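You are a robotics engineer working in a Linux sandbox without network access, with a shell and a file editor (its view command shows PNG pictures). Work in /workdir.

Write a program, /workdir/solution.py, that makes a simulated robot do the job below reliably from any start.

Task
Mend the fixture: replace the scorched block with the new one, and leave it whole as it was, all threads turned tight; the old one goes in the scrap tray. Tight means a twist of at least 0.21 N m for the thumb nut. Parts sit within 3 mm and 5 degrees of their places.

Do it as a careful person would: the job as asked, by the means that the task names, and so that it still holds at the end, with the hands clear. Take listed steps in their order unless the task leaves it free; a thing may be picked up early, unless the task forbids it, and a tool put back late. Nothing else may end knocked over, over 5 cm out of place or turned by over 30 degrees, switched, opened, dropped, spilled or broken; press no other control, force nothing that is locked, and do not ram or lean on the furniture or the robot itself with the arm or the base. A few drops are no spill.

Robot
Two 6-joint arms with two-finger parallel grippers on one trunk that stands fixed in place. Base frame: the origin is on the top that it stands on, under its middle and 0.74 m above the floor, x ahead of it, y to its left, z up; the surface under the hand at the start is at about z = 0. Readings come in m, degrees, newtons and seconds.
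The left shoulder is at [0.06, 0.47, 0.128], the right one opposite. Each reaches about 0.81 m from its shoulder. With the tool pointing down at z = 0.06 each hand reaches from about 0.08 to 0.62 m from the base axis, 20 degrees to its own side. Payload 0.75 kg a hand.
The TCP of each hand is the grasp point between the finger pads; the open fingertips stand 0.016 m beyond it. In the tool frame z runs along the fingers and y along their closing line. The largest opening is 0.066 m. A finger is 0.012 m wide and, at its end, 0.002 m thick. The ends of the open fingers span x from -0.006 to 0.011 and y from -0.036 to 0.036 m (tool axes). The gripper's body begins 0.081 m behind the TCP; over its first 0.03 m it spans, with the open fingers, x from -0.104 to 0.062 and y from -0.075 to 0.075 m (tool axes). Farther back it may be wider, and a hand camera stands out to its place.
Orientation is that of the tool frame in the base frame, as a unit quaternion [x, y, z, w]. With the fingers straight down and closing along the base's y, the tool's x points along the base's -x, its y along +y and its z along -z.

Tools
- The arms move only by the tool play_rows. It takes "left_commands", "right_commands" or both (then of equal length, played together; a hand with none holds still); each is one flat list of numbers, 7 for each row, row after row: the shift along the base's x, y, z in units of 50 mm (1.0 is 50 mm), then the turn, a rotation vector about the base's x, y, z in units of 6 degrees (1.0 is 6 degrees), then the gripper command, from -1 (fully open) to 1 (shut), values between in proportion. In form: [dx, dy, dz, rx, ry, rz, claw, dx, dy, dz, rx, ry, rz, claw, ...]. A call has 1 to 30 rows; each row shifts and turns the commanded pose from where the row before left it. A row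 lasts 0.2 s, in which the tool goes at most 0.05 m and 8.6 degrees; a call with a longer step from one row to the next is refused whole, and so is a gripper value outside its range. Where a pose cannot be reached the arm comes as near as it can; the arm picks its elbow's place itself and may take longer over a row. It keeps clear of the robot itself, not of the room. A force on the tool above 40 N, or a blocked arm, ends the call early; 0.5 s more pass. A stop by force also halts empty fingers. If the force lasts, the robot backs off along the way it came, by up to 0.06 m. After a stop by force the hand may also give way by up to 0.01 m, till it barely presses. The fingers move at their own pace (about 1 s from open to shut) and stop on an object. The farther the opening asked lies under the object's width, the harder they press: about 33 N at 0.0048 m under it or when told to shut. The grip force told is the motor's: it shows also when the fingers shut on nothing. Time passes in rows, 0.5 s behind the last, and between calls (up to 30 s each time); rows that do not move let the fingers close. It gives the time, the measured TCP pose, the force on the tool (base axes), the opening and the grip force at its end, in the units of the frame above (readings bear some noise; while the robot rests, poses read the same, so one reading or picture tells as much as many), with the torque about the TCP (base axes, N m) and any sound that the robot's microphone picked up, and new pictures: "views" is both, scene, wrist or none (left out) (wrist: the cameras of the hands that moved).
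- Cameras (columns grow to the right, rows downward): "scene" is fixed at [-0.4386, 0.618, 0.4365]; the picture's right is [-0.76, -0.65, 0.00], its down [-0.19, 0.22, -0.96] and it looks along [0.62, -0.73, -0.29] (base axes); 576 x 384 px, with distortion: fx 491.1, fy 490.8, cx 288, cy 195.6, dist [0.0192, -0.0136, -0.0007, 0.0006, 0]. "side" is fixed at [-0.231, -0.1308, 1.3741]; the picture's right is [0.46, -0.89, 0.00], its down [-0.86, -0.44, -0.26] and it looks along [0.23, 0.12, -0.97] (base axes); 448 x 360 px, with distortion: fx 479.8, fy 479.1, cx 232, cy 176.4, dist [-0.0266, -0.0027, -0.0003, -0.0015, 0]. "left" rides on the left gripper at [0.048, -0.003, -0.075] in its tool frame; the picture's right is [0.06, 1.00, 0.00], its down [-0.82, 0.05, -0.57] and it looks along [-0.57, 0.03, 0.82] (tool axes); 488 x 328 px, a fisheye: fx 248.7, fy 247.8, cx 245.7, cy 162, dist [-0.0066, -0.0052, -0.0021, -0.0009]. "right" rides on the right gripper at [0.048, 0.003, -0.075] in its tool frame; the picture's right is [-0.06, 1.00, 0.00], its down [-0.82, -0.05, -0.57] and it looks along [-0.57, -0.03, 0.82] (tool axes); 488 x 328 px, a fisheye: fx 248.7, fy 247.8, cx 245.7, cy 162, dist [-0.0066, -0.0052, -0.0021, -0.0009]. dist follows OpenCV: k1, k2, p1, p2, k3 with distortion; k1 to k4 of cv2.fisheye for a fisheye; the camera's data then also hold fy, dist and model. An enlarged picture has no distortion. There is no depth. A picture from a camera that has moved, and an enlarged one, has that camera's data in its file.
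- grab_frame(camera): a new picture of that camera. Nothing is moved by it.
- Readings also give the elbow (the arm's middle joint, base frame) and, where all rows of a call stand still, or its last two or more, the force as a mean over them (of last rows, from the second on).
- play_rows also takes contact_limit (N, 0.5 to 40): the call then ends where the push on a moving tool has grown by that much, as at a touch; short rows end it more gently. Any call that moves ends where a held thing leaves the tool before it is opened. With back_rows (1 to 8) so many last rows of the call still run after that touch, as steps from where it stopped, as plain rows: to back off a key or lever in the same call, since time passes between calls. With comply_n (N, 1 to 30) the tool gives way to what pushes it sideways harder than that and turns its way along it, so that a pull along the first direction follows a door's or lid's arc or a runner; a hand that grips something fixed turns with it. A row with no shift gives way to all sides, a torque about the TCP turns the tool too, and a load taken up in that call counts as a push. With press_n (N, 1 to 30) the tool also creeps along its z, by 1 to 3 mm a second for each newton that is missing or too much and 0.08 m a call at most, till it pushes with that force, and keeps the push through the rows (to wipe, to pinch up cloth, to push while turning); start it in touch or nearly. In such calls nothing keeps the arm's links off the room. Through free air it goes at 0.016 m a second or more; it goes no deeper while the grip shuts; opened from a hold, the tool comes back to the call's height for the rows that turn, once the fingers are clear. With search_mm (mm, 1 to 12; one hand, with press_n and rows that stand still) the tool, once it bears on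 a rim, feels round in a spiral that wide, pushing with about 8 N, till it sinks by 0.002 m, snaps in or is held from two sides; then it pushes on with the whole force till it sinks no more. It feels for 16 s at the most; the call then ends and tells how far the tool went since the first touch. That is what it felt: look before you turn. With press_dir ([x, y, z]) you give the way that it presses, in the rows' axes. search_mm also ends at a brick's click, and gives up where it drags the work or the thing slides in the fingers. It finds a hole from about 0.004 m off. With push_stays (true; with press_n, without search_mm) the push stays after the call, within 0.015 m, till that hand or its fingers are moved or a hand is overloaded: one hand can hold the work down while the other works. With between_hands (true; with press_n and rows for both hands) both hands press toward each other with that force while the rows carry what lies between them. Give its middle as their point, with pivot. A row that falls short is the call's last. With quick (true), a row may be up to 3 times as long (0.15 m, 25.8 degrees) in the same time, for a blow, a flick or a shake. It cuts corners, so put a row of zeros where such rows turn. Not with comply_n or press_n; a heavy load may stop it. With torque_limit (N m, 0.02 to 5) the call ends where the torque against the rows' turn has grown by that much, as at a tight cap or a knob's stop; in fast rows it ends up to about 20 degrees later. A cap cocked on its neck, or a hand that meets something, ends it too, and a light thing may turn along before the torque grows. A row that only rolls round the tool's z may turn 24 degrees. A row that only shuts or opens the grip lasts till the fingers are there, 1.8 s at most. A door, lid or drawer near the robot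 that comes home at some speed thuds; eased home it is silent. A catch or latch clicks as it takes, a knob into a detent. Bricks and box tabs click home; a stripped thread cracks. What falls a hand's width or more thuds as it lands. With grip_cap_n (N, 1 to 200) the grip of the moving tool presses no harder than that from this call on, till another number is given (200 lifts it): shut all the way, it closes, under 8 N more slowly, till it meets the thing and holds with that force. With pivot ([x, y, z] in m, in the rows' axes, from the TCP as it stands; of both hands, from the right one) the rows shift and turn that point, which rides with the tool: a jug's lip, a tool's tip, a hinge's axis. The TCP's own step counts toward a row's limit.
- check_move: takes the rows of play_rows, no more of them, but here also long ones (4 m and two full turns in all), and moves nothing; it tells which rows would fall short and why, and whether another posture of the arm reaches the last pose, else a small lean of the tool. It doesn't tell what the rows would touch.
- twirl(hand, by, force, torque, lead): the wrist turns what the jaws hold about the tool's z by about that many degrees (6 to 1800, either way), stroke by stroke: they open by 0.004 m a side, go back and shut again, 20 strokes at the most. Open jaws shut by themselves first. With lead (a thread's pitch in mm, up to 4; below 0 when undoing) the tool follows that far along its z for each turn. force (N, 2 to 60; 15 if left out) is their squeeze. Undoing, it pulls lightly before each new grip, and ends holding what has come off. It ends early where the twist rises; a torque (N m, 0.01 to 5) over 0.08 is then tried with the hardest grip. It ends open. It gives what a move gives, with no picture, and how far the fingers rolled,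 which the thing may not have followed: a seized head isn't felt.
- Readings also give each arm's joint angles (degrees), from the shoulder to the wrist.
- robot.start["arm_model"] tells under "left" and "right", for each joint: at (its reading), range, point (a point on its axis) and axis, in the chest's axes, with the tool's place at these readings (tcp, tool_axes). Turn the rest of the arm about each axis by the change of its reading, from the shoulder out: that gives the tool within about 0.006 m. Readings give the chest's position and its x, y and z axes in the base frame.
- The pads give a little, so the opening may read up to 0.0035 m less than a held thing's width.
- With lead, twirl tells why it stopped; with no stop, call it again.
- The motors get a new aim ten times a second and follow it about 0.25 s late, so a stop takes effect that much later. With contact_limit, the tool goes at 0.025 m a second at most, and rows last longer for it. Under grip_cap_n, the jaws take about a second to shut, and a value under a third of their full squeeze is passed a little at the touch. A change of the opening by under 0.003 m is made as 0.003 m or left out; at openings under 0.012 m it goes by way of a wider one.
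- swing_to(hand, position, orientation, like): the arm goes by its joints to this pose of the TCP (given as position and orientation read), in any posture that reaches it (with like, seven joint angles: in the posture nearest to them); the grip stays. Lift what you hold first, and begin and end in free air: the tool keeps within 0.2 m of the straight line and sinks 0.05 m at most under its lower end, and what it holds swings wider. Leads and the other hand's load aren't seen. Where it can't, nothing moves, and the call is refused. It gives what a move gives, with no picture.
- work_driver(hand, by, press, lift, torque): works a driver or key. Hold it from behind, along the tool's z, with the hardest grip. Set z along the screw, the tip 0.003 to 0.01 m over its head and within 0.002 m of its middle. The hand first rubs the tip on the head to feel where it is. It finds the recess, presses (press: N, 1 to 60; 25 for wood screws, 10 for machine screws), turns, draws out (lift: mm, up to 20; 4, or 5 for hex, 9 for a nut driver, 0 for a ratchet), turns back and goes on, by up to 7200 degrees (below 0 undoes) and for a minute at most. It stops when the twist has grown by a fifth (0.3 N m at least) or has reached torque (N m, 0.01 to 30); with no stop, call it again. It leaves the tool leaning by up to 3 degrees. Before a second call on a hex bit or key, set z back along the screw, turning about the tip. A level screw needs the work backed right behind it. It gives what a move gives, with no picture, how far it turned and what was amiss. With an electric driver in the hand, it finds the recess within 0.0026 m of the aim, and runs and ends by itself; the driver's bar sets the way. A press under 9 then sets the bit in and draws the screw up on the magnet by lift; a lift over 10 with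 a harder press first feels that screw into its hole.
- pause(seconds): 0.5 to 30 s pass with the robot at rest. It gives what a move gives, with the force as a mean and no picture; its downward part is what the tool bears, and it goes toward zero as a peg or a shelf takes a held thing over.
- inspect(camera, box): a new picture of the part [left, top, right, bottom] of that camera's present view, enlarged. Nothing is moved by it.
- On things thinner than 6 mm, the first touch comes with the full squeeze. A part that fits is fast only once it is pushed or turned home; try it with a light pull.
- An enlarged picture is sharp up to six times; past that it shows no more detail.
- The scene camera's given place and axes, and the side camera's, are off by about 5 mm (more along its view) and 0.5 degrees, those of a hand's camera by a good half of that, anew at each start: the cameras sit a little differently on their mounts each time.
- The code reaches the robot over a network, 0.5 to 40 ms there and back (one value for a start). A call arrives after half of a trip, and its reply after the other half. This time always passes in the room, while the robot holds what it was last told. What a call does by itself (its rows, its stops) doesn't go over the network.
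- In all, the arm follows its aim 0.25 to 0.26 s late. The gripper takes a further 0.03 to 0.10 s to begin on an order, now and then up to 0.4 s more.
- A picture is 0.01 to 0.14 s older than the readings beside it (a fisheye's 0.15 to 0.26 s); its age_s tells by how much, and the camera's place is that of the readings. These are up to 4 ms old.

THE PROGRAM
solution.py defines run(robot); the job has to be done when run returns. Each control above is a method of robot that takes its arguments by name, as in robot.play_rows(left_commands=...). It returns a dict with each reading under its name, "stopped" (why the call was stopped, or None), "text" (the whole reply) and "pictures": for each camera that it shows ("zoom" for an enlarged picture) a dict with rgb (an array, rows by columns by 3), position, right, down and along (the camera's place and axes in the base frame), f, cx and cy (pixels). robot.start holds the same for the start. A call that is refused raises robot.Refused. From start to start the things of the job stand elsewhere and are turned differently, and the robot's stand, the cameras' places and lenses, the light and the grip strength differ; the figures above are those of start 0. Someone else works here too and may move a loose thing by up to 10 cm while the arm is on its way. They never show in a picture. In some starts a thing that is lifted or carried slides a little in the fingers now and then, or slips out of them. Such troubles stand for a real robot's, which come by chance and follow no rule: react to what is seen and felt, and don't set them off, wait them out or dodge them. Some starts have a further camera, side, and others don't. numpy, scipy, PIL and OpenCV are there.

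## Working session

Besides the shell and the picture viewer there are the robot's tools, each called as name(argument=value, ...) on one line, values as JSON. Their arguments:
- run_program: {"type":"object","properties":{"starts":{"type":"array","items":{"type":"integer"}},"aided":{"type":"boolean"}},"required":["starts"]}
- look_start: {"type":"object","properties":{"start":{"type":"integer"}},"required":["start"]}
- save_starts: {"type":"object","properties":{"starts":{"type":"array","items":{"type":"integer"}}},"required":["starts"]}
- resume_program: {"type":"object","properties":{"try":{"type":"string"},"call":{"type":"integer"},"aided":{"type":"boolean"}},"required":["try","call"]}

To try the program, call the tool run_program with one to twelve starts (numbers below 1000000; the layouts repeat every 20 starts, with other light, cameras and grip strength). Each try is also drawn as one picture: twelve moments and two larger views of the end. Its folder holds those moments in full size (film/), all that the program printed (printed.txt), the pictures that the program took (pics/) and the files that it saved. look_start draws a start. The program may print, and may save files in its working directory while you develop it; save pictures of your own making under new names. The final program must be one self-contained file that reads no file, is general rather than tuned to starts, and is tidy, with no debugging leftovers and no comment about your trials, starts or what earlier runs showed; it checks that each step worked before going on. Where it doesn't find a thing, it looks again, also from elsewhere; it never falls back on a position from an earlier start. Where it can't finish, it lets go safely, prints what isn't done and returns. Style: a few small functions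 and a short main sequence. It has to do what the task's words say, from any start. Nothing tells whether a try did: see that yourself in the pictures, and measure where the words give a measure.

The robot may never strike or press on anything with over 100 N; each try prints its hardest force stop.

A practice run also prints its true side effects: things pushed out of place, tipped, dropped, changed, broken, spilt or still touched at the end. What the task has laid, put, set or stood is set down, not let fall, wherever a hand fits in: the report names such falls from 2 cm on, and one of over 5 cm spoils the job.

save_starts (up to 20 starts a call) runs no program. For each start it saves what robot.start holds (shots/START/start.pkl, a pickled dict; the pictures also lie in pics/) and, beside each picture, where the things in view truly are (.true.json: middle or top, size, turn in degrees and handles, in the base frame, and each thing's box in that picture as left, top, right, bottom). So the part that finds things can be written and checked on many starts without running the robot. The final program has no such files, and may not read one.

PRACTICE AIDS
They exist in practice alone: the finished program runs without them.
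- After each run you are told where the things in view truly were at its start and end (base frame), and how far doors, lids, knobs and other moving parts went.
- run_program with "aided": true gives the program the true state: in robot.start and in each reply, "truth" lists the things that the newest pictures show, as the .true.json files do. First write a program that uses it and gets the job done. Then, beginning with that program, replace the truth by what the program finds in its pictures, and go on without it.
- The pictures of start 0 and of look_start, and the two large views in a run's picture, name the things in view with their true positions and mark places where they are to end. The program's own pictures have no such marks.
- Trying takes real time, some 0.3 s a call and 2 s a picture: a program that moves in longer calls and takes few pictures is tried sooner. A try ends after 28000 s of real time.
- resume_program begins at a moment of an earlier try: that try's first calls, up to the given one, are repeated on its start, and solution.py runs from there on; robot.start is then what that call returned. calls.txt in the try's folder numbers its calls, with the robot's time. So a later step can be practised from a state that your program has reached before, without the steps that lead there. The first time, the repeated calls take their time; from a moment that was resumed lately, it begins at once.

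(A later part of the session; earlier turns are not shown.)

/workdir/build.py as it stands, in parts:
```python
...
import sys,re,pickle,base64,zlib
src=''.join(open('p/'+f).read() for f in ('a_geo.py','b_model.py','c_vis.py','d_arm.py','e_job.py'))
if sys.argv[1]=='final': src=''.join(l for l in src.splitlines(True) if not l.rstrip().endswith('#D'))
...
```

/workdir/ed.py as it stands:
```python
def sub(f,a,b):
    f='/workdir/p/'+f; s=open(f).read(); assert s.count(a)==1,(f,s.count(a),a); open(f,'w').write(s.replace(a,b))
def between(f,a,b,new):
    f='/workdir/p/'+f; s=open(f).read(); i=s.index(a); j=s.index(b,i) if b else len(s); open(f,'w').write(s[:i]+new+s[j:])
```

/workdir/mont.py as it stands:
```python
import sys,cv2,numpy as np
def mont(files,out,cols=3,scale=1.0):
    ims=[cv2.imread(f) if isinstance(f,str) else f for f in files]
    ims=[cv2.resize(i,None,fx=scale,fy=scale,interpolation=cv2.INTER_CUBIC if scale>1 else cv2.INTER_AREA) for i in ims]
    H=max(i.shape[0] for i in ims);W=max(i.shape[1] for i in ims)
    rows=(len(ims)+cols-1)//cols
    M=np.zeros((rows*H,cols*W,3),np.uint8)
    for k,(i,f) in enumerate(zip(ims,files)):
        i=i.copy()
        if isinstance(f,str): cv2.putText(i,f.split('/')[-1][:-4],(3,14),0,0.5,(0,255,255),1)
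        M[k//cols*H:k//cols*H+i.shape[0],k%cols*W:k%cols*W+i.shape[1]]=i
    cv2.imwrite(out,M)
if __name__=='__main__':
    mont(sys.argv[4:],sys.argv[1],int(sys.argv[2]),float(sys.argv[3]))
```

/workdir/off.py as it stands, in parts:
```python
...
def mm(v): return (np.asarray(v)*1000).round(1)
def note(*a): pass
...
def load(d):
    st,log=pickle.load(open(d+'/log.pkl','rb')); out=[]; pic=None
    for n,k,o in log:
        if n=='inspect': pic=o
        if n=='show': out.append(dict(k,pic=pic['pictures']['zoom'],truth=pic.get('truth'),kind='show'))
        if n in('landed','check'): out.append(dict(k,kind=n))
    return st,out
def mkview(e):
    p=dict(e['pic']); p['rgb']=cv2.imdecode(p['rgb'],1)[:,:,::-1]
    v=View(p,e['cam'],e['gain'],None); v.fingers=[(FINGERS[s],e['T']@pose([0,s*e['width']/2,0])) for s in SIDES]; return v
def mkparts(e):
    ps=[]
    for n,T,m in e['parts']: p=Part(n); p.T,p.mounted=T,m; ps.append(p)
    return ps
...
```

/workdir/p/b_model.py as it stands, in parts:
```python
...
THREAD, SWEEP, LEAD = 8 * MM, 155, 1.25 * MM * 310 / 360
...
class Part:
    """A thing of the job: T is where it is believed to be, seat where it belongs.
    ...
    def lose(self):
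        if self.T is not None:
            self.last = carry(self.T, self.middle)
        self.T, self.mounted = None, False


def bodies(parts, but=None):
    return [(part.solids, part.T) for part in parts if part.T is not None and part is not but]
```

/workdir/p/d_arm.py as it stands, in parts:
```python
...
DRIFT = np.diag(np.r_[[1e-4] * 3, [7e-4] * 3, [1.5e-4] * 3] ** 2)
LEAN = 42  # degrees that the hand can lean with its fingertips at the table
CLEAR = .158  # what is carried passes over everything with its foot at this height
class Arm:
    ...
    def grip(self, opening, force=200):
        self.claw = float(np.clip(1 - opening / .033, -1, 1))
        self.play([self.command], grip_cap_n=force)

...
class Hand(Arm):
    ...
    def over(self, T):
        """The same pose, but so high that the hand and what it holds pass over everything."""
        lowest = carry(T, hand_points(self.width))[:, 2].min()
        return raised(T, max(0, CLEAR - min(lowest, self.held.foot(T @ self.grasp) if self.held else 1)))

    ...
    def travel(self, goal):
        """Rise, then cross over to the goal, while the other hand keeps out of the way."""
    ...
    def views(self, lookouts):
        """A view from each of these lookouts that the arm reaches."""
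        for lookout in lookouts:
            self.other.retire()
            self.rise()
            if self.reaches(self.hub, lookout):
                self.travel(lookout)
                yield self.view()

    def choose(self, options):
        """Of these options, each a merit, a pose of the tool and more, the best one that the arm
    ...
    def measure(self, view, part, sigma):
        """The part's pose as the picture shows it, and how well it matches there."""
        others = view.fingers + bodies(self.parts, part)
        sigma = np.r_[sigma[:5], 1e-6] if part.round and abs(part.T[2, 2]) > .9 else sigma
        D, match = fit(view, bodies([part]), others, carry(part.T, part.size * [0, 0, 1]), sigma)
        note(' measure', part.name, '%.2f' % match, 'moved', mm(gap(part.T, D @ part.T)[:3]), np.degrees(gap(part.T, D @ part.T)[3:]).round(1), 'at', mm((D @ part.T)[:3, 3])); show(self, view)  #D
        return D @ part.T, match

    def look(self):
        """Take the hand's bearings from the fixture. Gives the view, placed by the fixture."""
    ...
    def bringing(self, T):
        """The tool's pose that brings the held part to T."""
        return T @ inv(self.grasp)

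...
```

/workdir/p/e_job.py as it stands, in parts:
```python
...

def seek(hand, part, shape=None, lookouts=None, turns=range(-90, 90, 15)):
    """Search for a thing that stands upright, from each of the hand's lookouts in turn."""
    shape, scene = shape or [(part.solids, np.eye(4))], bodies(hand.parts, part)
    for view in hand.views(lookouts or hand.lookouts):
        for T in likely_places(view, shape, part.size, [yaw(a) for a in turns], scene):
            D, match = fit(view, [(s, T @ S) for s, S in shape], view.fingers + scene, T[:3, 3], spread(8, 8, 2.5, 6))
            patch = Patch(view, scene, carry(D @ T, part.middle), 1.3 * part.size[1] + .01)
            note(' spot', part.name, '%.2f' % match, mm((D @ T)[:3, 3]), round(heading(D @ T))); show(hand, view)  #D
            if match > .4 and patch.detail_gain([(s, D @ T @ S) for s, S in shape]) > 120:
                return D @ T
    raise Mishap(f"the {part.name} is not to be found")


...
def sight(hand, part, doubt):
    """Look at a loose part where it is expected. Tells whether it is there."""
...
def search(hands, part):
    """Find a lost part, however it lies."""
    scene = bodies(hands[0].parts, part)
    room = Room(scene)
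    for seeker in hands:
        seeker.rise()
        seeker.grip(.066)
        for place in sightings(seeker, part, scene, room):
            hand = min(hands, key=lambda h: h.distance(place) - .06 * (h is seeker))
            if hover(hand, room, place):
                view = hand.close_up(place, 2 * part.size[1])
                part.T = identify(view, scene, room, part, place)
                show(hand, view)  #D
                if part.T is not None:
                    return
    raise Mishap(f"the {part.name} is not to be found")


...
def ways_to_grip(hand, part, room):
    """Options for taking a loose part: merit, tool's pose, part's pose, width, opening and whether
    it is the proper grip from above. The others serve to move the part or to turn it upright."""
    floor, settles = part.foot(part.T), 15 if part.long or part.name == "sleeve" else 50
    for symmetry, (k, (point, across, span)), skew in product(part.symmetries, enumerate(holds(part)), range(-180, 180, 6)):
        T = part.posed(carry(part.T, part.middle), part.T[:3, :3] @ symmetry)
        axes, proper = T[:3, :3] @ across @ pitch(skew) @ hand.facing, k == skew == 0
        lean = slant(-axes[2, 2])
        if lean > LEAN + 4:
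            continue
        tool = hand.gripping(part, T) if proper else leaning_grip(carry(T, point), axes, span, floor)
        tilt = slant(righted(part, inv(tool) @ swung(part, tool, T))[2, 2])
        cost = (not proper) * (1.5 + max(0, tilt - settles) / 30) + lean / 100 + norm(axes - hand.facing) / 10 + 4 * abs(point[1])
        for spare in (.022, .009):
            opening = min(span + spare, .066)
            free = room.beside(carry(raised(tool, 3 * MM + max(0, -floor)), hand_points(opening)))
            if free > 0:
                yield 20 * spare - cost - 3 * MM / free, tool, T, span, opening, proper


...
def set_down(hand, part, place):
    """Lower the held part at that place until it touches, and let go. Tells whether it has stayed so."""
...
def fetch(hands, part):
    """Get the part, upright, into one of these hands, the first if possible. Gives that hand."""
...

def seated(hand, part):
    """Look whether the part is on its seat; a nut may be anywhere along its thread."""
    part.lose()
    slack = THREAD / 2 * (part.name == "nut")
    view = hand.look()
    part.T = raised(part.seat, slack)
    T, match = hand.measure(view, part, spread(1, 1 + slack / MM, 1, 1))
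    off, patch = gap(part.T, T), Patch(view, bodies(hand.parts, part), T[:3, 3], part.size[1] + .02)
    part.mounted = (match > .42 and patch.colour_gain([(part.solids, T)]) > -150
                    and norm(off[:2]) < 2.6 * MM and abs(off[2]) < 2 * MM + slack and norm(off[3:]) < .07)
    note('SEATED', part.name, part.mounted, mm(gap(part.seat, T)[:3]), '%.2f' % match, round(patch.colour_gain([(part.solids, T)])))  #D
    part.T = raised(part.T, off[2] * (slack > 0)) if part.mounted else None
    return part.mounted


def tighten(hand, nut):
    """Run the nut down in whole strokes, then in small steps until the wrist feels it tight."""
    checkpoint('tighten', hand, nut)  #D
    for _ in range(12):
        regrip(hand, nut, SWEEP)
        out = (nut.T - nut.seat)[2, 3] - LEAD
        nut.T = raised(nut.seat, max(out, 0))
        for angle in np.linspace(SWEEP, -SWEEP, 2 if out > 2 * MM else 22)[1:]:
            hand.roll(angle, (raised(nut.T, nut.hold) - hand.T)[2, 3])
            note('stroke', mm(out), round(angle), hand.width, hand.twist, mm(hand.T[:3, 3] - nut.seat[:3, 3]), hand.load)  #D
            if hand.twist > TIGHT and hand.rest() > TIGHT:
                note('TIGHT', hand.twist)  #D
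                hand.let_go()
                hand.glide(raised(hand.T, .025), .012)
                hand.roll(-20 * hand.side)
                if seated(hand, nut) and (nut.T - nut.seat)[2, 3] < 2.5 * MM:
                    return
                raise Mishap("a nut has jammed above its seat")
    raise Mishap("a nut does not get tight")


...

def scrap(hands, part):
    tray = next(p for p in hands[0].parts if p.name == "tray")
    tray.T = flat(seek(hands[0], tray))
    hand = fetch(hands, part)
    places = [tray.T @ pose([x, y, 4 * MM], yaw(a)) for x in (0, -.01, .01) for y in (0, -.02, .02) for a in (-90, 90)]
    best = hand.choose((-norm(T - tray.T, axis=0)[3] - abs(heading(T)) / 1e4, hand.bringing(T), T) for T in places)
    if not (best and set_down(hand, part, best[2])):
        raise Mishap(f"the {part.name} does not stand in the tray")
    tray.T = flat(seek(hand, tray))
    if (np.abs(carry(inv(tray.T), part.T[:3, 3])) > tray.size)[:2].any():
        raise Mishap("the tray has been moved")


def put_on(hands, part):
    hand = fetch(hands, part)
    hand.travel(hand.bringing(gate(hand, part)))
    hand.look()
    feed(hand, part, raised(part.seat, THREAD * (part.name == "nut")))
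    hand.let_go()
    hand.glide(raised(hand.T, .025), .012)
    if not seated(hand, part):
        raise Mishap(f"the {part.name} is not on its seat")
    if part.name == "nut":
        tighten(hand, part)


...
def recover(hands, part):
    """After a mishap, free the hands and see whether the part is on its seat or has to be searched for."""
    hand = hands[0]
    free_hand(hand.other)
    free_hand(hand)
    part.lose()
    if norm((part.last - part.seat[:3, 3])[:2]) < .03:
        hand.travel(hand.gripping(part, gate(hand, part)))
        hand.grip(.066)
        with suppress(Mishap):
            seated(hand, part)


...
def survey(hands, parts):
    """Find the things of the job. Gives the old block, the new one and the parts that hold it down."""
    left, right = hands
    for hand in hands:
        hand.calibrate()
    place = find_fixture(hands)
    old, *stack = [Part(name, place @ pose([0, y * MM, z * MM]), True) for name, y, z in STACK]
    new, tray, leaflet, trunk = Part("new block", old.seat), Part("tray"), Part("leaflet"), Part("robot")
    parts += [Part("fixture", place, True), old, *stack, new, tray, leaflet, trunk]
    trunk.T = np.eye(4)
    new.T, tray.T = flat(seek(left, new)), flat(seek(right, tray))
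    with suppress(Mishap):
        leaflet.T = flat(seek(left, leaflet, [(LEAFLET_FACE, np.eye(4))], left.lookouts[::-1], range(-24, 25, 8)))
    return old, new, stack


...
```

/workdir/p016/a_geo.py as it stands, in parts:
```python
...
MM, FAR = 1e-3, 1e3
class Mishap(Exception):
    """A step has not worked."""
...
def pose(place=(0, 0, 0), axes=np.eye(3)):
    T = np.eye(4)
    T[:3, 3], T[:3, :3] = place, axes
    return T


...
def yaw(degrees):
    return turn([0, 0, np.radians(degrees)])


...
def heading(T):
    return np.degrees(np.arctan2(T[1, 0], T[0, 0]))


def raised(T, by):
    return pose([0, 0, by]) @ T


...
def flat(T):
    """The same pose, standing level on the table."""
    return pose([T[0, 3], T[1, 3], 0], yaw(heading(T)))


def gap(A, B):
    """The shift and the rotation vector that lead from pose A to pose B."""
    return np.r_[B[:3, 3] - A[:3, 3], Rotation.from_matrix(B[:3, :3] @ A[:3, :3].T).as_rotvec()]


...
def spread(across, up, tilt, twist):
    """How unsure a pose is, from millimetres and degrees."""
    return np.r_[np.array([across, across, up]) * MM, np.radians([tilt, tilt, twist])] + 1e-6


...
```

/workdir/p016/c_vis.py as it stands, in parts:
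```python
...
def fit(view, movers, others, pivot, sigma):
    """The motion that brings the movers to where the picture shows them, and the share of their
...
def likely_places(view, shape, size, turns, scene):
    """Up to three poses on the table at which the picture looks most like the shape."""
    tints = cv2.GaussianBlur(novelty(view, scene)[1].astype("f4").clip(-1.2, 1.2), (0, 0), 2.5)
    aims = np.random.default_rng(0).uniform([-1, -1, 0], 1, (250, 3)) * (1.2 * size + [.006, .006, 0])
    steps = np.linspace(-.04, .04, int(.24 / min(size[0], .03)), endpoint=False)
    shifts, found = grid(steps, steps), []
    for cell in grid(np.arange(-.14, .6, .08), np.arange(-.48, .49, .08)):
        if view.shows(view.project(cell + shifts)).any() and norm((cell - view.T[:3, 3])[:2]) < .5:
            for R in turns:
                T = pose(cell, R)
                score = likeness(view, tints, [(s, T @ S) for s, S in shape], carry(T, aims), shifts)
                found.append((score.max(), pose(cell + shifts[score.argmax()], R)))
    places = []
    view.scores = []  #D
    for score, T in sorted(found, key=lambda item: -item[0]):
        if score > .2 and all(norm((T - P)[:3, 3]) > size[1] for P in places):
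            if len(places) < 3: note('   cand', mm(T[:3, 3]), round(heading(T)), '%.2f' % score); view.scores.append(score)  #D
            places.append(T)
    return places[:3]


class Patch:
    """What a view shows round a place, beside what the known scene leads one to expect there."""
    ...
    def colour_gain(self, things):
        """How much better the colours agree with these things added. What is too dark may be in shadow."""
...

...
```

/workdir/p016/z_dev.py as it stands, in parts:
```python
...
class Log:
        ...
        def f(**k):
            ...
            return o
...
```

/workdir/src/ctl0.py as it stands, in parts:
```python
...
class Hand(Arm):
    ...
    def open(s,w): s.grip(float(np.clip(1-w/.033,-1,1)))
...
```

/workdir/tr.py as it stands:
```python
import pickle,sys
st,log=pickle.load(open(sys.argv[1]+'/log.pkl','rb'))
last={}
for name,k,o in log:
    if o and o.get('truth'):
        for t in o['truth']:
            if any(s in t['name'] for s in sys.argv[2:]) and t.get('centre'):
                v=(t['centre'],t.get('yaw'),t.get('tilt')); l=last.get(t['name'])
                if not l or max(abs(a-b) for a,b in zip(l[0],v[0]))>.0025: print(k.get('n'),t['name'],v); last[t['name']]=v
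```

```bash
cd /workdir; for s in 400 404; do echo == $s; grep -n -m1 'does not look' runs/017_start$s/out.txt; awk '/LOWERED new/{p=1} p' runs/017_start$s/out.txt | grep -v -e glide -e truth | head -48 | cut -c1-140; done; grep -h SEATED runs/017*/out.txt
```

```text
== 400
376: 520   611 MISHAP the fixture does not look as it should
 446   544 LOWERED new block 0 -0.5 -8.0
 451   548  look left 0.54 [-0.2  0.5 -0.3] [-0.2 -0.  -0.1]
 453   549  look left 0.57 [-0.3  0.5 -0.2] [-0.2 -0.  -0.1]
 453   549  measure new block 0.94 moved [-0.4 -0.1  0.7] [-0.9 -0.1 -0. ] at [168.   15.7  45.7]
 453   549 SEATED new block True [-0.4 -0.1  0.7] 0.94 381
 453   549 ===== put_on left right plate
 455   552  chosen left 0.361 [ 19.7 178.3  16.2] lean 0 heading 89 refused 0
 461   558  measure plate 0.94 moved [-0.9  0.9  0.2] [ 0.2  0.1 -0. ] at [ 18.9 179.2  -0.6]
 464   560  measure plate 0.85 moved [ 0.6 -0.2 -0.1] [0.  0.1 0. ] at [ 19.5 179.   -0.7]
 469   566  measure plate 0.88 moved [0.1 1.1 0.5] [-0.  -0.2 -0.1] at [ 19.6 180.3 159.2]
 469   566    grasp [ 1.1  0.1 16.5] [ 0.  -0.2] 0.0551
 473   570  measure plate 0.81 moved [-0.   0.1 -0. ] [-0.   0.2  0. ] at [170.9  16.5 156.7]
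 473   570    grasp [ 1.1  0.1 16.5] [0. 0.] 0.0551
 473   570  look left 0.97 [ 0.6 -0.1 -0. ] [ 0.1 -0.   0.2]
 476   572  measure plate 0.83 moved [-0. -0. -0.] [-0.   0.2  0. ] at [169.1  15.2 149.2]
 476   572    grasp [ 1.1  0.  16.5] [0.  0.2] 0.0551
 476   572  look left 0.94 [ 0.2 -0.1 -0.1] [0.  0.  0.1]
 478   574   dab 0 [0. 0. 0.] from [ 0.3 -0.4  2. ] [-0.1  0.1 -0. ]
 509   603 LOWERED plate 0 0.1 -72.6
 514   607  look left 0.44 [-0.1 -0.2  0.3] [0. 0. 0.]
 516   608  look left 0.43 [-0.  -0.5  0.2] [0.  0.1 0. ]
 518   610  look left 0.43 [-0.4 -2.1  0.7] [ 0.8 -0.2 -0.1]
 520   611  look left 0.44 [-0.5 -2.1  0.8] [ 0.9 -0.3 -0.2]
 520   611 MISHAP the fixture does not look as it should
 520   611 ===== mishap left plate
 527   615  look left 0.60 [0.3 0.2 0.4] [-0.  -0.1  0. ]
 527   615  measure plate 0.97 moved [-0.6 -0.8  0.9] [-0.4  0.  -0.1] at [167.8  14.9  67.9]
 527   615 SEATED plate True [-0.6 -0.8  0.9] 0.97 683
 532   618  look left 0.93 [-0.1  0.  -0.5] [0.1 0.  0. ]
 535   621  look left 0.81 [-0.6 -0.7 -0.1] [ 0.1  0.1 -0. ]
 540   628  measure plate 0.77 moved [ 0.  -1.   1.9] [-0.1 -0.1  0.1] at [168.2  15.2 159.8]
 540   628    grasp [-1.   0.1 15.1] [ 0.1 -0.1] 0.0551
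 544   630  measure plate 0.78 moved [-0.   0.   0.1] [-0.  -0.1 -0. ] at [168.4  15.6 157.2]
 544   630    grasp [-1.  0. 15.] [ 0.1 -0.1] 0.0551
 544   630  look left 0.94 [ 0.2 -0.2 -0. ] [0.1 0.  0.1]
 547   632  measure plate 0.78 moved [ 0.  -0.1 -0.1] [0.  0.1 0. ] at [168.4  16.9 147.5]
 547   632    grasp [-1.1  0.1 15.1] [0.1 0. ] 0.0551
 547   632  look left 0.93 [ 0.2 -0.3 -0.2] [0.  0.1 0.1]
 549   635   dab 0 [0. 0. 0.] from [0.2 0.5 1.9] [0.  0.1 0. ]
 579   662 LOWERED plate 0 0.2 -72.5
 584   666  look left 0.38 [-0.2 -0.1  0.4] [ 0.  -0.1 -0.2]
 586   668  look left 0.40 [-0.4 -0.1  0.6] [ 0.  -0.  -0.2]
 588   669  look left 0.40 [-0.9 -6.9  2. ] [-0.6 -0.7  0.2]
 590   670  look left 0.33 [-0.  -8.8  6.5] [ 1.4 -1.2 -0.6]
 590   670 MISHAP the fixture does not look as it should
 590   670 ===== mishap left plate
 597   675  look left 0.62 [ 0.1 -0.1  0.2] [ 0.  -0.  -0.1]
 597   675  measure plate 0.98 moved [ 0.2 -0.9  1. ] [-0.4 -0.  -0.2] at [168.5  14.8  68. ]
== 404
346: 487   598 MISHAP the fixture does not look as it should
 476   590 LOWERED new block 0 -0.3 -7.8
 481   595  look left 0.47 [-0.2  0.1  0.1] [-0.1 -0.   0. ]
 483   596  look left 0.32 [ 0.2  2.6 -0.2] [-0.8  0.3  0.2]
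 485   597  look left 0.33 [ 0.3  2.7 -0.6] [-0.9  0.6  0.2]
 487   598  look left 0.45 [-0.1  0.2  0. ] [-0.  -0.1 -0. ]
 487   598 MISHAP the fixture does not look as it should
 487   598 ===== mishap left new block
 494   603  look left 0.79 [-0.3  0.5 -0.4] [-0.2 -0.4  0.1]
 494   603  measure new block 0.99 moved [ 0.3 -0.2  0.1] [-0.9 -1.4  0. ] at [169.   10.9  45.1]
 494   603 SEATED new block True [ 0.3 -0.2  0.1] 0.99 1464
 499   607  look left 0.96 [ 0.4 -0.7  0.1] [ 0.3  0.2 -0.1]
 502   610  look left 0.85 [-0.  -0.3  0.3] [ 0.   0.1 -0.1]
 511   620  measure new block 0.79 moved [ 0.4 -1.   0.5] [-0.4 -0.7  0.1] at [119.   23.2 161.5]
 511   620    grasp [-1.   0.4 25.5] [ 0.4 -0.7] 0.0452
 515   623  measure new block 0.81 moved [-0.   0.2  0.2] [ 0.3  0.2 -0. ] at [118.2  24.4 156.3]
 515   623    grasp [-0.8  0.3 25.2] [ 0.1 -0.5] 0.0452
 515   623  look left 0.88 [ 0.4 -0.1 -0.1] [ 0. -0. -0.]
 518   626  measure new block 0.72 moved [-0.  -0.3 -0.4] [-0.5  0.6 -0.2] at [167.9  10.8  60.7]
 518   626    grasp [-1.1  0.3 25.7] [0.6 0.1] 0.0452
 518   626  look left 0.81 [-0.   0.1  0.3] [-0.   0.2 -0.1]
 521   630   dab 0 [0. 0. 0.] from [-0.3 -0.1  3. ] [-0.1  0.1  0. ]
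 527   635 LOWERED new block 0 -0.1 -7.6
 532   640  look left 0.53 [-0.   0.2 -0.2] [0.  0.2 0.1]
 534   641  look left 0.55 [0.2 0.3 0.1] [0.  0.3 0.1]
 536   642  look left 0.54 [0.3 0.3 0.1] [-0.1  0.3  0.1]
 538   643  look left 0.35 [-0.1  1.1 -3.4] [1.  0.6 0.2]
 538   643 MISHAP the fixture does not look as it should
 538   643 ===== mishap left new block
 545   648  look left 0.84 [ 0.1 -0.4 -0.3] [0.1 0.  0. ]
 545   648  measure new block 0.99 moved [0.4 0.  0.3] [-0.7 -1.1  0. ] at [169.1  11.1  45.3]
 545   648 SEATED new block True [0.4 0.  0.3] 0.99 1439
 550   652  look left 0.96 [0.1 0.1 0.3] [0.1 0.  0. ]
 553   655  look left 0.82 [-0.   0.3  0.1] [-0.1  0.1 -0.1]
 560   664  measure new block 0.81 moved [ 0.3 -0.5  0.8] [-0.5 -0.4  0.2] at [119.9  23.3 157.8]
 560   664    grasp [-0.5  0.3 25.2] [ 0.5 -0.4] 0.0452
 564   666  measure new block 0.80 moved [0.  0.2 0.1] [ 0.3 -0.   0. ] at [120.5  25.1 158.6]
 564   666    grasp [-0.4  0.3 25.1] [ 0.2 -0.4] 0.0452
 564   666  look left 0.88 [-0.3  0.3 -0. ] [ 0. -0.  0.]
 567   670  measure new block 0.81 moved [ 0.  -0.2 -0.3] [-0.4  0.  -0. ] at [168.3  10.2  61.2]
 567   670    grasp [-0.6  0.3 25.3] [ 0.7 -0.4] 0.0452
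 567   670  look left 0.79 [-0.1  0.   0.2] [-0.1  0.  -0.1]
 569   672   dab 0 [0. 0. 0.] from [-0.   0.4  2.9] [0.1 0.1 0.1]
 574   676 LOWERED new block 0 0.3 -7.2
 579   681  look left 0.49 [0.1 0.2 0.1] [-0.1 -0.  -0.1]
 581   682  look left 0.38 [ 0.3  2.7 -0.1] [-0.9  0.2  0. ]
 583   683  look left 0.51 [ 0.1  0.2 -0.1] [-0.1  0.1 -0.1]
 585   684  look left 0.38 [ 0.4  2.8 -0.3] [-1.   0.3 -0. ]
 585   684 MISHAP the fixture does not look as it should
 453   549 SEATED new block True [-0.4 -0.1  0.7] 0.94 381
 527   615 SEATED plate True [-0.6 -0.8  0.9] 0.97 683
 597   675 SEATED plate True [ 0.2 -0.9  1. ] 0.98 666
 668   735 SEATED plate True [-0.2 -0.8  0.8] 0.98 689
 740   797 SEATED plate True [-0.5 -0.6  1. ] 0.98 689
 811   857 SEATED plate True [-0.2 -0.9  1. ] 0.97 687
 884   918 SEATED plate True [-0.3 -0.7  0.8] 0.97 684
 463   562 SEATED new block True [ 0.3 -0.   0.6] 0.96 953
 538   628 SEATED plate True [ 0.4 -0.5  0.1] 0.97 696
 609   688 SEATED plate True [-0.2 -0.6  0.1] 0.99 693
 678   747 SEATED plate True [ 0.4 -0.9  0.1] 0.98 703
 755   813 SEATED plate True [ 0.8 -0.9  0.1] 0.99 705
 824   870 SEATED plate True [ 0.7 -0.8  0.1] 0.99 706
 895   930 SEATED plate True [ 0.2 -0.5  0.1] 0.99 697
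 496   618 SEATED new block True [ 0.  -0.1  0.5] 0.96 1045
 575   692 SEATED plate True [ 0.2  0.8 -0.3] 0.99 720
 648   756 SEATED plate True [ 0.4  0.7 -0.1] 0.99 715
 729   826 SEATED plate True [ 0.4 -0.   0. ] 0.99 732
 803   891 SEATED plate True [-0.3 -0.1 -0.2] 0.99 709
 899   974 SEATED plate True [ 0.6  0.6 -0.1] 1.00 718
 973  1038 SEATED plate True [ 0.5  0.4 -0.2] 0.99 733
 451   555 SEATED new block True [0.1 0.4 0.6] 0.95 1033
 523   620 SEATED plate True [ 0.4 -0.8  0.1] 0.99 829
 594   680 SEATED plate True [ 0.4 -0.8  0.1] 1.00 813
 671   745 SEATED plate True [ 0.5 -0.1  0.1] 0.98 828
 741   805 SEATED plate True [ 0.5 -0.7  0.1] 0.98 813
 811   865 SEATED plate True [ 0.1 -0.6  0.2] 0.99 820
 881   923 SEATED plate True [ 0.6 -0.8  0.2] 0.99 821
 494   603 SEATED new block True [ 0.3 -0.2  0.1] 0.99 1464
 545   648 SEATED new block True [0.4 0.  0.3] 0.99 1439
 592   690 SEATED new block True [ 0.2 -0.1  0.4] 0.98 1444
 640   732 SEATED new block True [ 0.5 -0.2  0.4] 1.00 1436
 687   773 SEATED new block True [ 0.5 -0.2  0.4] 0.99 1425
 456   559 SEATED new block True [-0.3 -0.3  0.4] 0.95 765
 536   630 SEATED plate True [ 0.3 -0.7 -0. ] 0.99 657
 607   690 SEATED plate True [-0.1 -0.6 -0. ] 0.99 664
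 679   751 SEATED plate True [-0.2 -0.7 -0.1] 0.98 661
 751   812 SEATED plate True [-0.3 -0.1 -0.1] 0.99 653
 822   872 SEATED plate True [-0.4  0.3 -0. ] 0.99 654
 892   930 SEATED plate True [ 0.1 -0.4 -0.1] 0.98 667
 459   575 SEATED new block True [-0.2 -0.1  0.5] 0.96 1139
 533   644 SEATED plate True [ 0.  -0.8  0. ] 0.99 646
 607   709 SEATED plate True [-0.4 -0.8  0.1] 0.99 649
 691   783 SEATED plate True [ 0.  -0.8  0.1] 0.99 647
 800   880 SEATED plate True [-0.6  0.2  0.1] 0.99 640
 872   942 SEATED plate True [-0.4 -0.4  0.2] 0.99 650
 958  1016 SEATED plate True [-0.  -0.8  0.1] 0.99 647
 406   515 SEATED scorched block True [ 1.6 -1.4  0.2] 0.69 257
 481   596 SEATED new block True [ 0.4 -0.2  0.5] 0.95 1158
 557   668 SEATED plate True [-0.4  0.5  0.1] 0.99 496
 628   730 SEATED plate True [-0.1  0.8  0.1] 0.99 512
 701   794 SEATED plate True [0.5 0.8 0. ] 0.99 524
 824   903 SEATED plate True [-0.5  0.5  0. ] 0.99 515
 896   966 SEATED plate True [-0.5  0.8 -0. ] 0.99 495
 991  1048 SEATED plate True [0.6 0.8 0. ] 0.99 532
 508   606 SEATED new block True [-0.3 -0.1  0.3] 0.98 1565
 540   636 SEATED new block True [ 0.3 -0.1  0.8] 0.96 867
 617   704 SEATED plate True [ 0.2 -0.8  0. ] 0.98 809
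 691   768 SEATED plate True [ 0.6 -0.9  0.1] 0.99 819
 777   841 SEATED plate True [ 0.8 -0.9  0. ] 0.99 818
 849   902 SEATED plate True [ 0.8 -0.8  0.1] 0.99 813
 921   963 SEATED plate True [ 0.7 -0.8  0. ] 0.98 817
 943   982 SEATED plate True [ 0.  -0.3  0.1] 0.99 809
 481   598 SEATED new block True [0.1 0.5 0.5] 0.88 1102
 651   768 SEATED plate True [0.3 0.5 0. ] 0.99 796
 721   827 SEATED plate True [ 0.   0.8 -0.2] 0.99 795
 791   887 SEATED plate True [-0.5  0.7 -0.2] 0.99 795
 862   947 SEATED plate True [-0.1  0.8 -0.1] 0.99 799
 932  1006 SEATED plate True [ 0.4  0.8 -0.1] 0.99 792
 454   549 SEATED new block True [-0.2 -0.1  0.5] 0.98 1485
 527   614 SEATED plate True [-0.1 -0.8  0.1] 0.99 809
 601   676 SEATED plate True [ 0.3 -0.8  0.1] 0.99 801
 675   739 SEATED plate True [ 0.7 -0.8  0.1] 0.99 810
 747   800 SEATED plate True [ 0.7 -0.8  0.2] 0.99 815
 818   860 SEATED plate True [ 0.7 -0.8  0.2] 0.99 811
 928   952 SEATED plate True [ 0.2 -0.6  0.1] 0.99 805
 515   614 SEATED new block True [-0.3 -0.1  0.9] 0.91 701
 588   679 SEATED plate True [ 0.  -0.9  0.5] 0.99 695
 659   739 SEATED plate True [ 0.3 -0.4  0.5] 0.99 698
 731   800 SEATED plate True [-0.1 -0.   0.5] 0.99 696
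 803   861 SEATED plate True [-0.1 -0.5  0.5] 0.99 685
 877   924 SEATED plate True [ 0.2 -0.8  0.5] 0.99 696
 947   982 SEATED plate True [-0.1 -0.8  0.5] 0.99 693
```

```bash
cd /workdir; for s in 400 406; do echo == $s; grep 'spot tray' runs/017_start$s/out.txt; awk '/===== scrap/{p=1} /===== put_on/{p=0} p' runs/017_start$s/out.txt | awk '/chosen/{p=1} p' | grep -v -e truth -e cand | cut -c1-140; python3 tr.py runs/017_start$s tray scorched; done
```

```text
== 400
  26    25  spot tray 0.95 [  97.1 -254.4   -6.3] -3
 377   470  spot tray 0.45 [  98.5 -322.1    1.3] -2
 416   512  spot tray 0.91 [  98.4 -260.1   -6.5] -3
 395   488  chosen right -0.029 [ 100.2 -302.1   28.5] lean 0 heading -1 refused 3
 397   492    glide [ -17.6 -303.7   -1.9] miss [ 0.   1.2 -0.5] z 182.0 F [0.7, 3.3, 0.8]
 398   494    glide [  -0.    -1.2 -123.5] miss [-0.   1.3  1.1] z 59.5 F [0.9, 0.2, 0.4]
 399   495    glide [  0.   -1.3 -19.1] miss [-0.2  0.8  0.7] z 41.2 F [-0.2, 0.5, 2.9]
 400   496    glide [ 0.2 -0.8 -3. ] miss [0.1 0.2 0.4] z 38.6 F [-0.3, -0.5, 1.2]
 401   497    glide [-0.1 -0.2 -2.9] miss [ 0.2  0.7 -0.3] z 35.4 F [-0.1, -0.8, 1.4]
 402   498    glide [-0.2 -0.7 -2.2] miss [ 0.1  0.4 -0.6] z 32.5 F [1.4, 0.2, 1.4]
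 403   499    glide [-0.1 -0.4 -1.9] miss [-0.1  0.3  0.5] z 31.1 F [-0.8, 0.0, 1.8]
 404   500    glide [ 0.1 -0.3 -3. ] miss [0.2 0.8 0.4] z 28.5 F [0.1, 0.4, 3.0]
 405   501    glide [-0.2 -0.8 -2.9] miss [0.4 1.6 1.9] z 27.6 F [-1.6, -1.7, 11.2]
 408   504    glide [ 0.4 -0.2 35. ] miss [-0.3  0.   0.1] z 62.8 F [0.2, 1.8, -2.7]
 410   505  measure scorched block 0.71 moved [-0.3 -6.3 -0.7] [-0.3 -1.2 -1.2] at [  99.3 -306.6    3.3]
 411   507    glide [  0.    0.  111.2] miss [ 0.3 -1.1 -2. ] z 172.2 F [-0.2, 0.2, -2.7]
 414   511    glide [ 69.1 -48.9 127.8] miss [ 0.8 -0.5  0.3] z 300.3 F [-1.2, -0.7, -3.6]
 416   512  spot tray 0.91 [  98.4 -260.1   -6.5] -3
1 scorched block ([0.17, 0.01, 0.06], -90.0, 0)
1 scrap tray ([0.103, -0.264, 0.023], -92.0, 0)
388 scorched block ([0.17, 0.009, 0.077], -90.0, 0)
389 scorched block ([0.12, -0.004, 0.175], -90.0, 0)
397 scorched block ([0.105, -0.307, 0.174], -2.0, 1)
398 scorched block ([0.104, -0.306, 0.051], -2.0, 1)
399 scorched block ([0.104, -0.307, 0.033], -1.0, 1)
401 scorched block ([0.104, -0.307, 0.027], -1.0, 1)
402 scorched block ([0.103, -0.307, 0.024], -1.0, 1)
404 scorched block ([0.104, -0.307, 0.02], -1.0, 1)
407 scorched block ([0.104, -0.312, 0.02], -2.0, 0)
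407 scrap tray ([0.104, -0.271, 0.023], -92.0, 0)
== 406
  26    25  spot tray 0.44 [ 291.6 -266.4   -3.2] -91
 387   496  spot tray 0.45 [ 287.9 -262.2    1.9] -91
 423   536  spot tray 0.42 [ 277.4 -262.2   -3.2] -91
 403   515  chosen right -0.004 [ 287.8 -262.    31.2] lean 0 heading -90 refused 0
 405   519    glide [ 124.5 -307.7    2.9] miss [-1.8 -2.2  0.1] z 185.2 F [2.4, 3.2, 0.2]
 406   521    glide [   1.8    2.2 -124.1] miss [-0.5  0.4 -0.6] z 60.6 F [0.8, 0.2, 0.9]
 407   522    glide [  0.5  -0.4 -17.4] miss [-0.  0. -1.] z 42.2 F [0.6, -0.5, 2.2]
 408   523    glide [ 0. -0. -3.] miss [-0.1 -0.3 -0.4] z 38.8 F [0.8, -0.1, 1.4]
 409   524    glide [ 0.1  0.3 -2.1] miss [-0.4 -0.1 -1.3] z 35.3 F [1.0, 1.0, 1.8]
 410   525    glide [ 0.4  0.1 -1.2] miss [ 0.2 -0.6  0.1] z 34.3 F [-0.4, -0.8, 0.5]
 411   526    glide [-0.2  0.6 -2.6] miss [0.2 0.4 1.4] z 33.0 F [0.3, 0.2, 4.7]
 412   527    glide [-0.2 -0.4 -3.9] miss [0.3 0.5 3.5] z 32.6 F [-2.5, -0.9, 11.1]
 415   530    glide [-0.2 -0.5 35. ] miss [-0.6  0.7 -0.2] z 67.7 F [0.5, 0.1, -3.1]
 417   531  measure scorched block 0.99 moved [-7.7  0.5  1.7] [-1.9 -0.1  0.3] at [ 280.5 -261.1    5.7]
 418   533    glide [  0.    0.  106.2] miss [-2.2 -0.6 -0.2] z 173.9 F [1.6, 0.1, -2.1]
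 421   535    glide [-115.3  -88.2  126.1] miss [-0.3 -0.4 -1.2] z 298.8 F [0.1, -1.3, -2.6]
 423   536  spot tray 0.42 [ 277.4 -262.2   -3.2] -91
1 scorched block ([0.22, 0.06, 0.06], -90.0, 0)
1 scrap tray ([0.316, -0.248, 0.023], -92.0, 0)
399 scorched block ([0.22, 0.059, 0.077], -90.0, 0)
400 scorched block ([0.17, 0.047, 0.171], -90.0, 0)
405 scorched block ([0.289, -0.266, 0.172], -91.0, 0)
406 scorched block ([0.288, -0.262, 0.048], -91.0, 0)
407 scorched block ([0.288, -0.262, 0.029], -91.0, 0)
408 scorched block ([0.288, -0.262, 0.026], -91.0, 0)
408 scrap tray ([0.313, -0.248, 0.023], -92.0, 0)
409 scorched block ([0.288, -0.263, 0.022], -91.0, 1)
411 scrap tray ([0.31, -0.248, 0.023], -92.0, 0)
412 scorched block ([0.288, -0.262, 0.019], -90.0, 0)
414 scorched block ([0.281, -0.262, 0.02], -90.0, 0)
414 scrap tray ([0.303, -0.247, 0.023], -92.0, 0)
```

```bash
cd /workdir; grep -h -E ' spot (tray|new|fix|leaf)' runs/01[5-7]*/out.txt | awk '{n=($4=="new")?$6:$5; print $4, n}' | sort | awk '{a[$1]=a[$1]" "$2} END{for(k in a) print k, a[k]}'; python3 mont.py tmp/m.png 3 0.7 runs/017_start400/d0026.jpg runs/017_start400/d0377.jpg runs/017_start400/d0416.jpg runs/017_start406/d0026.jpg runs/017_start406/d0387.jpg runs/017_start406/d0423.jpg; cat off.py
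```

```text
fixture  0.11 0.54 0.74 0.77 0.78 0.78 0.78 0.81 0.82 0.83 0.83 0.83 0.83 0.83 0.83 0.83 0.84 0.84 0.84 0.84 0.85 0.85 0.85 0.85 0.85 0.85 0.85 0.86 0.86 0.86 0.87 0.87 0.87 0.87 0.88 0.88 0.88 0.88 0.88 0.88 0.88 0.88 0.89 0.89 0.89 0.89 0.90 0.90 0.90 0.90 0.90 0.90 0.91 0.91 0.91
new  0.00 0.00 0.00 0.00 0.06 0.18 0.26 0.28 0.59 0.75 0.87 0.87 0.88 0.90 0.91 0.91 0.92 0.93 0.94 0.94 0.95 0.95 0.97 0.97 0.97 0.98 0.98 0.98 1.00 1.00 1.00 1.00 1.00 1.00 1.00 1.00 1.00
leaflet  0.05 0.07 0.09 0.10 0.10 0.12 0.17 0.27 0.40 0.43 0.43 0.43 0.45 0.45 0.47 0.49 0.49 0.50 0.50 0.50 0.52 0.52 0.54 0.55 0.55 0.56 0.60 0.60 0.61 0.62 0.63 0.63 0.63 0.64 0.65 0.66 0.66 0.67
tray  0.42 0.43 0.44 0.45 0.45 0.76 0.77 0.77 0.79 0.80 0.81 0.82 0.82 0.83 0.83 0.83 0.84 0.84 0.84 0.84 0.85 0.85 0.85 0.86 0.86 0.87 0.87 0.87 0.88 0.88 0.88 0.89 0.89 0.89 0.89 0.89 0.89 0.90 0.90 0.90 0.90 0.90 0.90 0.90 0.91 0.91 0.91 0.91 0.92 0.92 0.95 0.95
"""offline access to logged views"""
import pickle,glob,time,sys
src=''.join(open('/workdir/p/'+f).read() for f in sorted(__import__('os').listdir('/workdir/p')) if f[0]!='z' and f.endswith('.py'))
exec(compile(src,'all.py','exec'))
np.set_printoptions(precision=2,suppress=True,linewidth=200)
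def mm(v): return (np.asarray(v)*1000).round(1)
def note(*a): pass
def show(*a): pass
def load(d):
    st,log=pickle.load(open(d+'/log.pkl','rb')); out=[]; pic=None
    for n,k,o in log:
        if n=='inspect': pic=o
        if n=='show': out.append(dict(k,pic=pic['pictures']['zoom'],truth=pic.get('truth'),kind='show'))
        if n in('landed','check'): out.append(dict(k,kind=n))
    return st,out
def mkview(e):
    p=dict(e['pic']); p['rgb']=cv2.imdecode(p['rgb'],1)[:,:,::-1]
    v=View(p,e['cam'],e['gain'],None); v.fingers=[(FINGERS[s],e['T']@pose([0,s*e['width']/2,0])) for s in SIDES]; return v
def mkparts(e):
    ps=[]
    for n,T,m in e['parts']: p=Part(n); p.T,p.mounted=T,m; ps.append(p)
    return ps
def draw(v,bods,col=(0,255,0),im=None):
    if im is None: im=np.clip(v.image[:,:,::-1],0,255).astype('u1').copy()
    for solids,T in bods:
        X=carry(T,np.concatenate([s.marks[:,0] for s in solids])); X=X[carry(inv(v.T),X)[:,2]>.01]
        for p in v.project(X):
            if 0<=p[0]<im.shape[1]-1 and 0<=p[1]<im.shape[0]-1: im[int(p[1]+.5),int(p[0]+.5)]=col
    return im
def sheet(ims,cols,scale=1,f='/workdir/tmp/m.png'):
    ims=[cv2.resize(i,None,fx=scale,fy=scale,interpolation=cv2.INTER_AREA) for i in ims]; ims+= [ims[0]*0]*(-len(ims)%cols)
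    cv2.imwrite(f,np.vstack([np.hstack(ims[i:i+cols]) for i in range(0,len(ims),cols)]))
```

View /workdir/tmp/m.png

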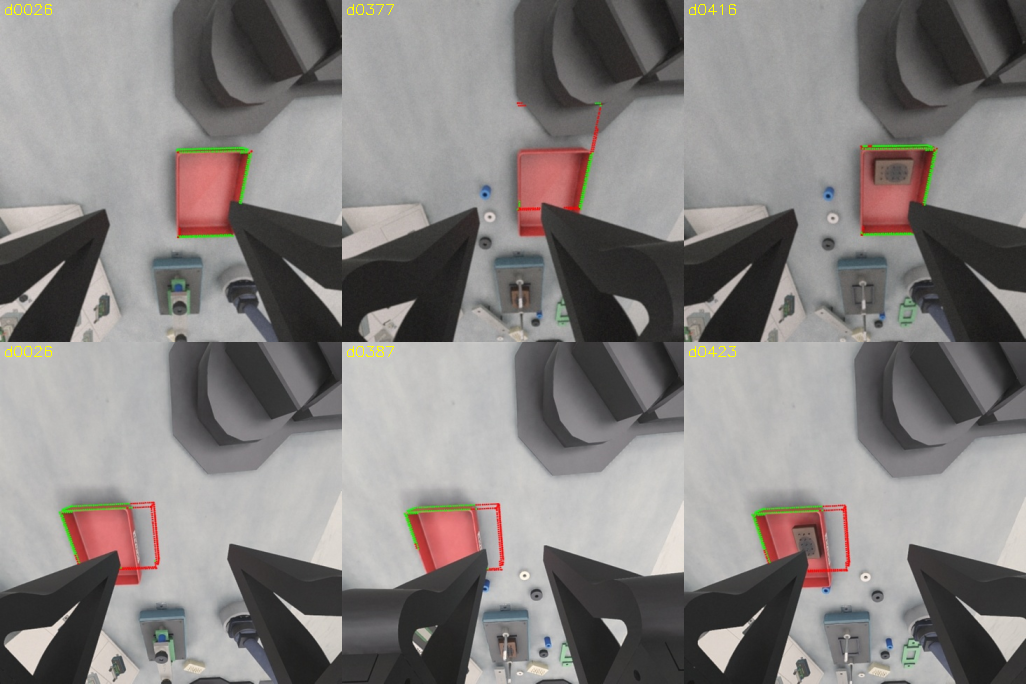

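```bash
cd /workdir; cat > tmp/e1.py <<'E'
from ed import *
sub('e_job.py','''def seek(hand, part, shape=None, lookouts=None, turns=range(-90, 90, 15)):''','''def seek(hand, part, shape=None, lookouts=None, turns=range(-90, 90, 15), least=.65):''')
sub('e_job.py','''if match > .4 and patch''','''if match > least and patch''')
sub('e_job.py','''range(-24, 25, 8)))''','''range(-24, 25, 8), .4))''')
sub('c_vis.py','''all(norm((T - P)[:3, 3]) > size[1] for P in places):''','''all(norm((T - P)[:3, 3]) > .6 * size[1] * abs(T[:, 0] @ P[:, 0]) ** 2 for P in places):''')
sub('c_vis.py','''if len(places) < 3: note''','''if len(places) < 5: note''')
sub('c_vis.py','''return places[:3]''','''return places[:5]''')
sub('c_vis.py','''Up to three poses on''','''Up to five poses on''')
sub('d_arm.py','''                self.travel(lookout)
                yield''','''                self.travel(lookout)
                self.grip(WIDE)
                yield''')
sub('d_arm.py','''LEAN = 42''','''WIDE = .066  # the fingers' largest opening
LEAN = 42''')
sub('d_arm.py','1 - opening / .033','1 - 2 * opening / WIDE')
sub('e_job.py','seeker.grip(.066)','seeker.grip(WIDE)')
sub('e_job.py','min(span + spare, .066)','min(span + spare, WIDE)')
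between('e_job.py','def seated','def tighten','''def seated(hand, part):
    """Look whether the part is on its seat; a nut may be anywhere along its thread."""
    slack = THREAD / 2 * (part.name == "nut")
    part.T, part.mounted = raised(part.seat, slack), False
    view = hand.look()
    T, match = hand.measure(view, part, spread(1, 1 + slack / MM, 1, 1))
    off, patch = gap(part.T, T), Patch(view, bodies(hand.parts, part), T[:3, 3], part.size[1] + .02)
    part.T = raised(part.T, off[2] * (slack > 0))
    part.mounted = (match > .42 and patch.colour_gain([(part.solids, T)]) > -150
                    and norm(off[:2]) < 2.6 * MM and abs(off[2]) < 2 * MM + slack and norm(off[3:]) < .07)
    note('SEATED', part.name, part.mounted, mm(gap(part.seat, T)[:3]), '%.2f' % match, round(patch.colour_gain([(part.solids, T)])))  #D
    if not part.mounted:
        part.lose()
    return part.mounted


''')
between('e_job.py','def scrap','def put_on','''def scrap(hands, part):
    tray = next(p for p in hands[0].parts if p.name == "tray")
    tray.T = flat(seek(hands[0], tray))
    hand = fetch(hands, part)
    spots = [pose([x, y, 4 * MM], yaw(a)) for x in (0, -.01, .01) for y in (0, -.02, .02) for a in (-90, 90)]
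    best = hand.choose((-norm(S[:2, 3]) - abs(heading(tray.T @ S)) / 1e4, hand.bringing(tray.T @ S), S) for S in spots)
    if not best:
        raise Mishap("the tray is out of reach")
    hand.travel(hand.over(best[1]))
    if not sight(hand, tray, 2):
        raise Mishap("the tray is not where it was")
    if not set_down(hand, part, flat(tray.T) @ best[2]):
        raise Mishap(f"the {part.name} does not stand in the tray")


''')
sub('e_job.py','''        hand.grip(.066)
        with suppress(Mishap):
            seated(hand, part)
''','''        hand.grip(WIDE)
        try:
            seated(hand, part)
        except Mishap:
            part.lose()
''')
E
PYTHONPATH=. python3 tmp/e1.py; cat > t35.py <<'E'
from off import *
from multiprocessing import Pool
def job(a):
    d,n=a; st,es=load(d); e=[e for e in es if e['kind']=='show' and e['n']==n][0]; v=mkview(e); ps=mkparts(e); part=Part('tray'); scene=bodies([p for p in ps if p.name!='tray']); shape=[(part.solids,np.eye(4))]; r=[]
    for T in likely_places(v,shape,part.size,[yaw(a) for a in range(-90,90,15)],scene):
        D,m=fit(v,[(part.solids,T)],v.fingers+scene,T[:3,3],spread(8,8,2.5,6)); r.append('%.2f %s %d'%(m,mm((D@T)[:2,3]),heading(D@T)))
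    return d,n,r
import re
A=[(f[:-8],int(l.split()[0])) for f in sorted(glob.glob('runs/01[5-7]*/out.txt')) for l in open(f) if re.search(r'spot tray 0\.4',l)]
with Pool(2) as p:
    for r in p.map(job,A): print(r)
E
OMP_NUM_THREADS=1 python3 t35.py; grep -E 'spot (fixture 0.54|new block 0.59)' -A2 runs/01[5-7]*/out.txt | cut -c1-150; python3 build.py dev
```

```text
('runs/016_start326', 22, ['0.43 [ 293.2 -266.5] -90', '0.87 [ 317.6 -244. ] -1', '0.37 [ 315.2 -322. ] -1', '0.09 [ 335.  -272.9] -51', '0.15 [ 257.7 -253.7] 5'])
('runs/017_start400', 377, ['0.45 [  98.8 -321.7] -1', '0.21 [  78.1 -285.9] 87', '0.87 [  99.8 -254.6] -1', '0.51 [ 126.3 -279.5] -92', '0.13 [  82.9 -281.2] 28'])
('runs/017_start406', 26, ['0.43 [ 292.  -266.2] -90', '0.88 [ 317.1 -243.4] -1', '0.35 [ 314.8 -322.8] -1', '0.09 [ 330.7 -274.7] -45', '0.03 [ 379.4 -314. ] 16'])
('runs/017_start406', 387, ['0.44 [ 287.5 -262.3] -90', '0.07 [ 320.5 -309.9] 19', '0.55 [ 335.9 -263.4] 88', '0.36 [ 311.9 -313.4] -2', '0.49 [ 313.2 -251.2] -1'])
('runs/017_start406', 423, ['0.40 [ 277.4 -262.3] -90', '0.85 [ 302.  -239.8] -1', '0.28 [ 299.6 -329. ] -1', '0.08 [ 316.4 -280.4] -44', '0.07 [ 309.8 -310.6] 40'])
runs/016_start333/out.txt:  14    18  spot fixture 0.54 [315.8 -71.4 -24.4] -1
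runs/016_start333/out.txt-  14    18 fixture [279.5  -9.5   0. ] 1.1434474829488412 [ 0.45  0.76 -0.22  1.67 -0.58 -0.49]
runs/016_start333/out.txt-  14    18 fixture [279.5  -9.5   0. ] 1.1434474829488412 [-0.26  0.28 -0.18  7.01 -2.07 -0.66]
--
runs/016_start333/out.txt:  22    29  spot new block 0.59 [ 68.2 369.5  -1.7] -89
runs/016_start333/out.txt-  22    29  spot new block 0.00 [220.  40.   0.] 0
runs/016_start333/out.txt-  24    34    glide [ 90.3 -80.6 -10. ] miss [0.7 0.2 0.4] z 260.4 F [-2.6, 2.7, -2.2]
1453 lines
```

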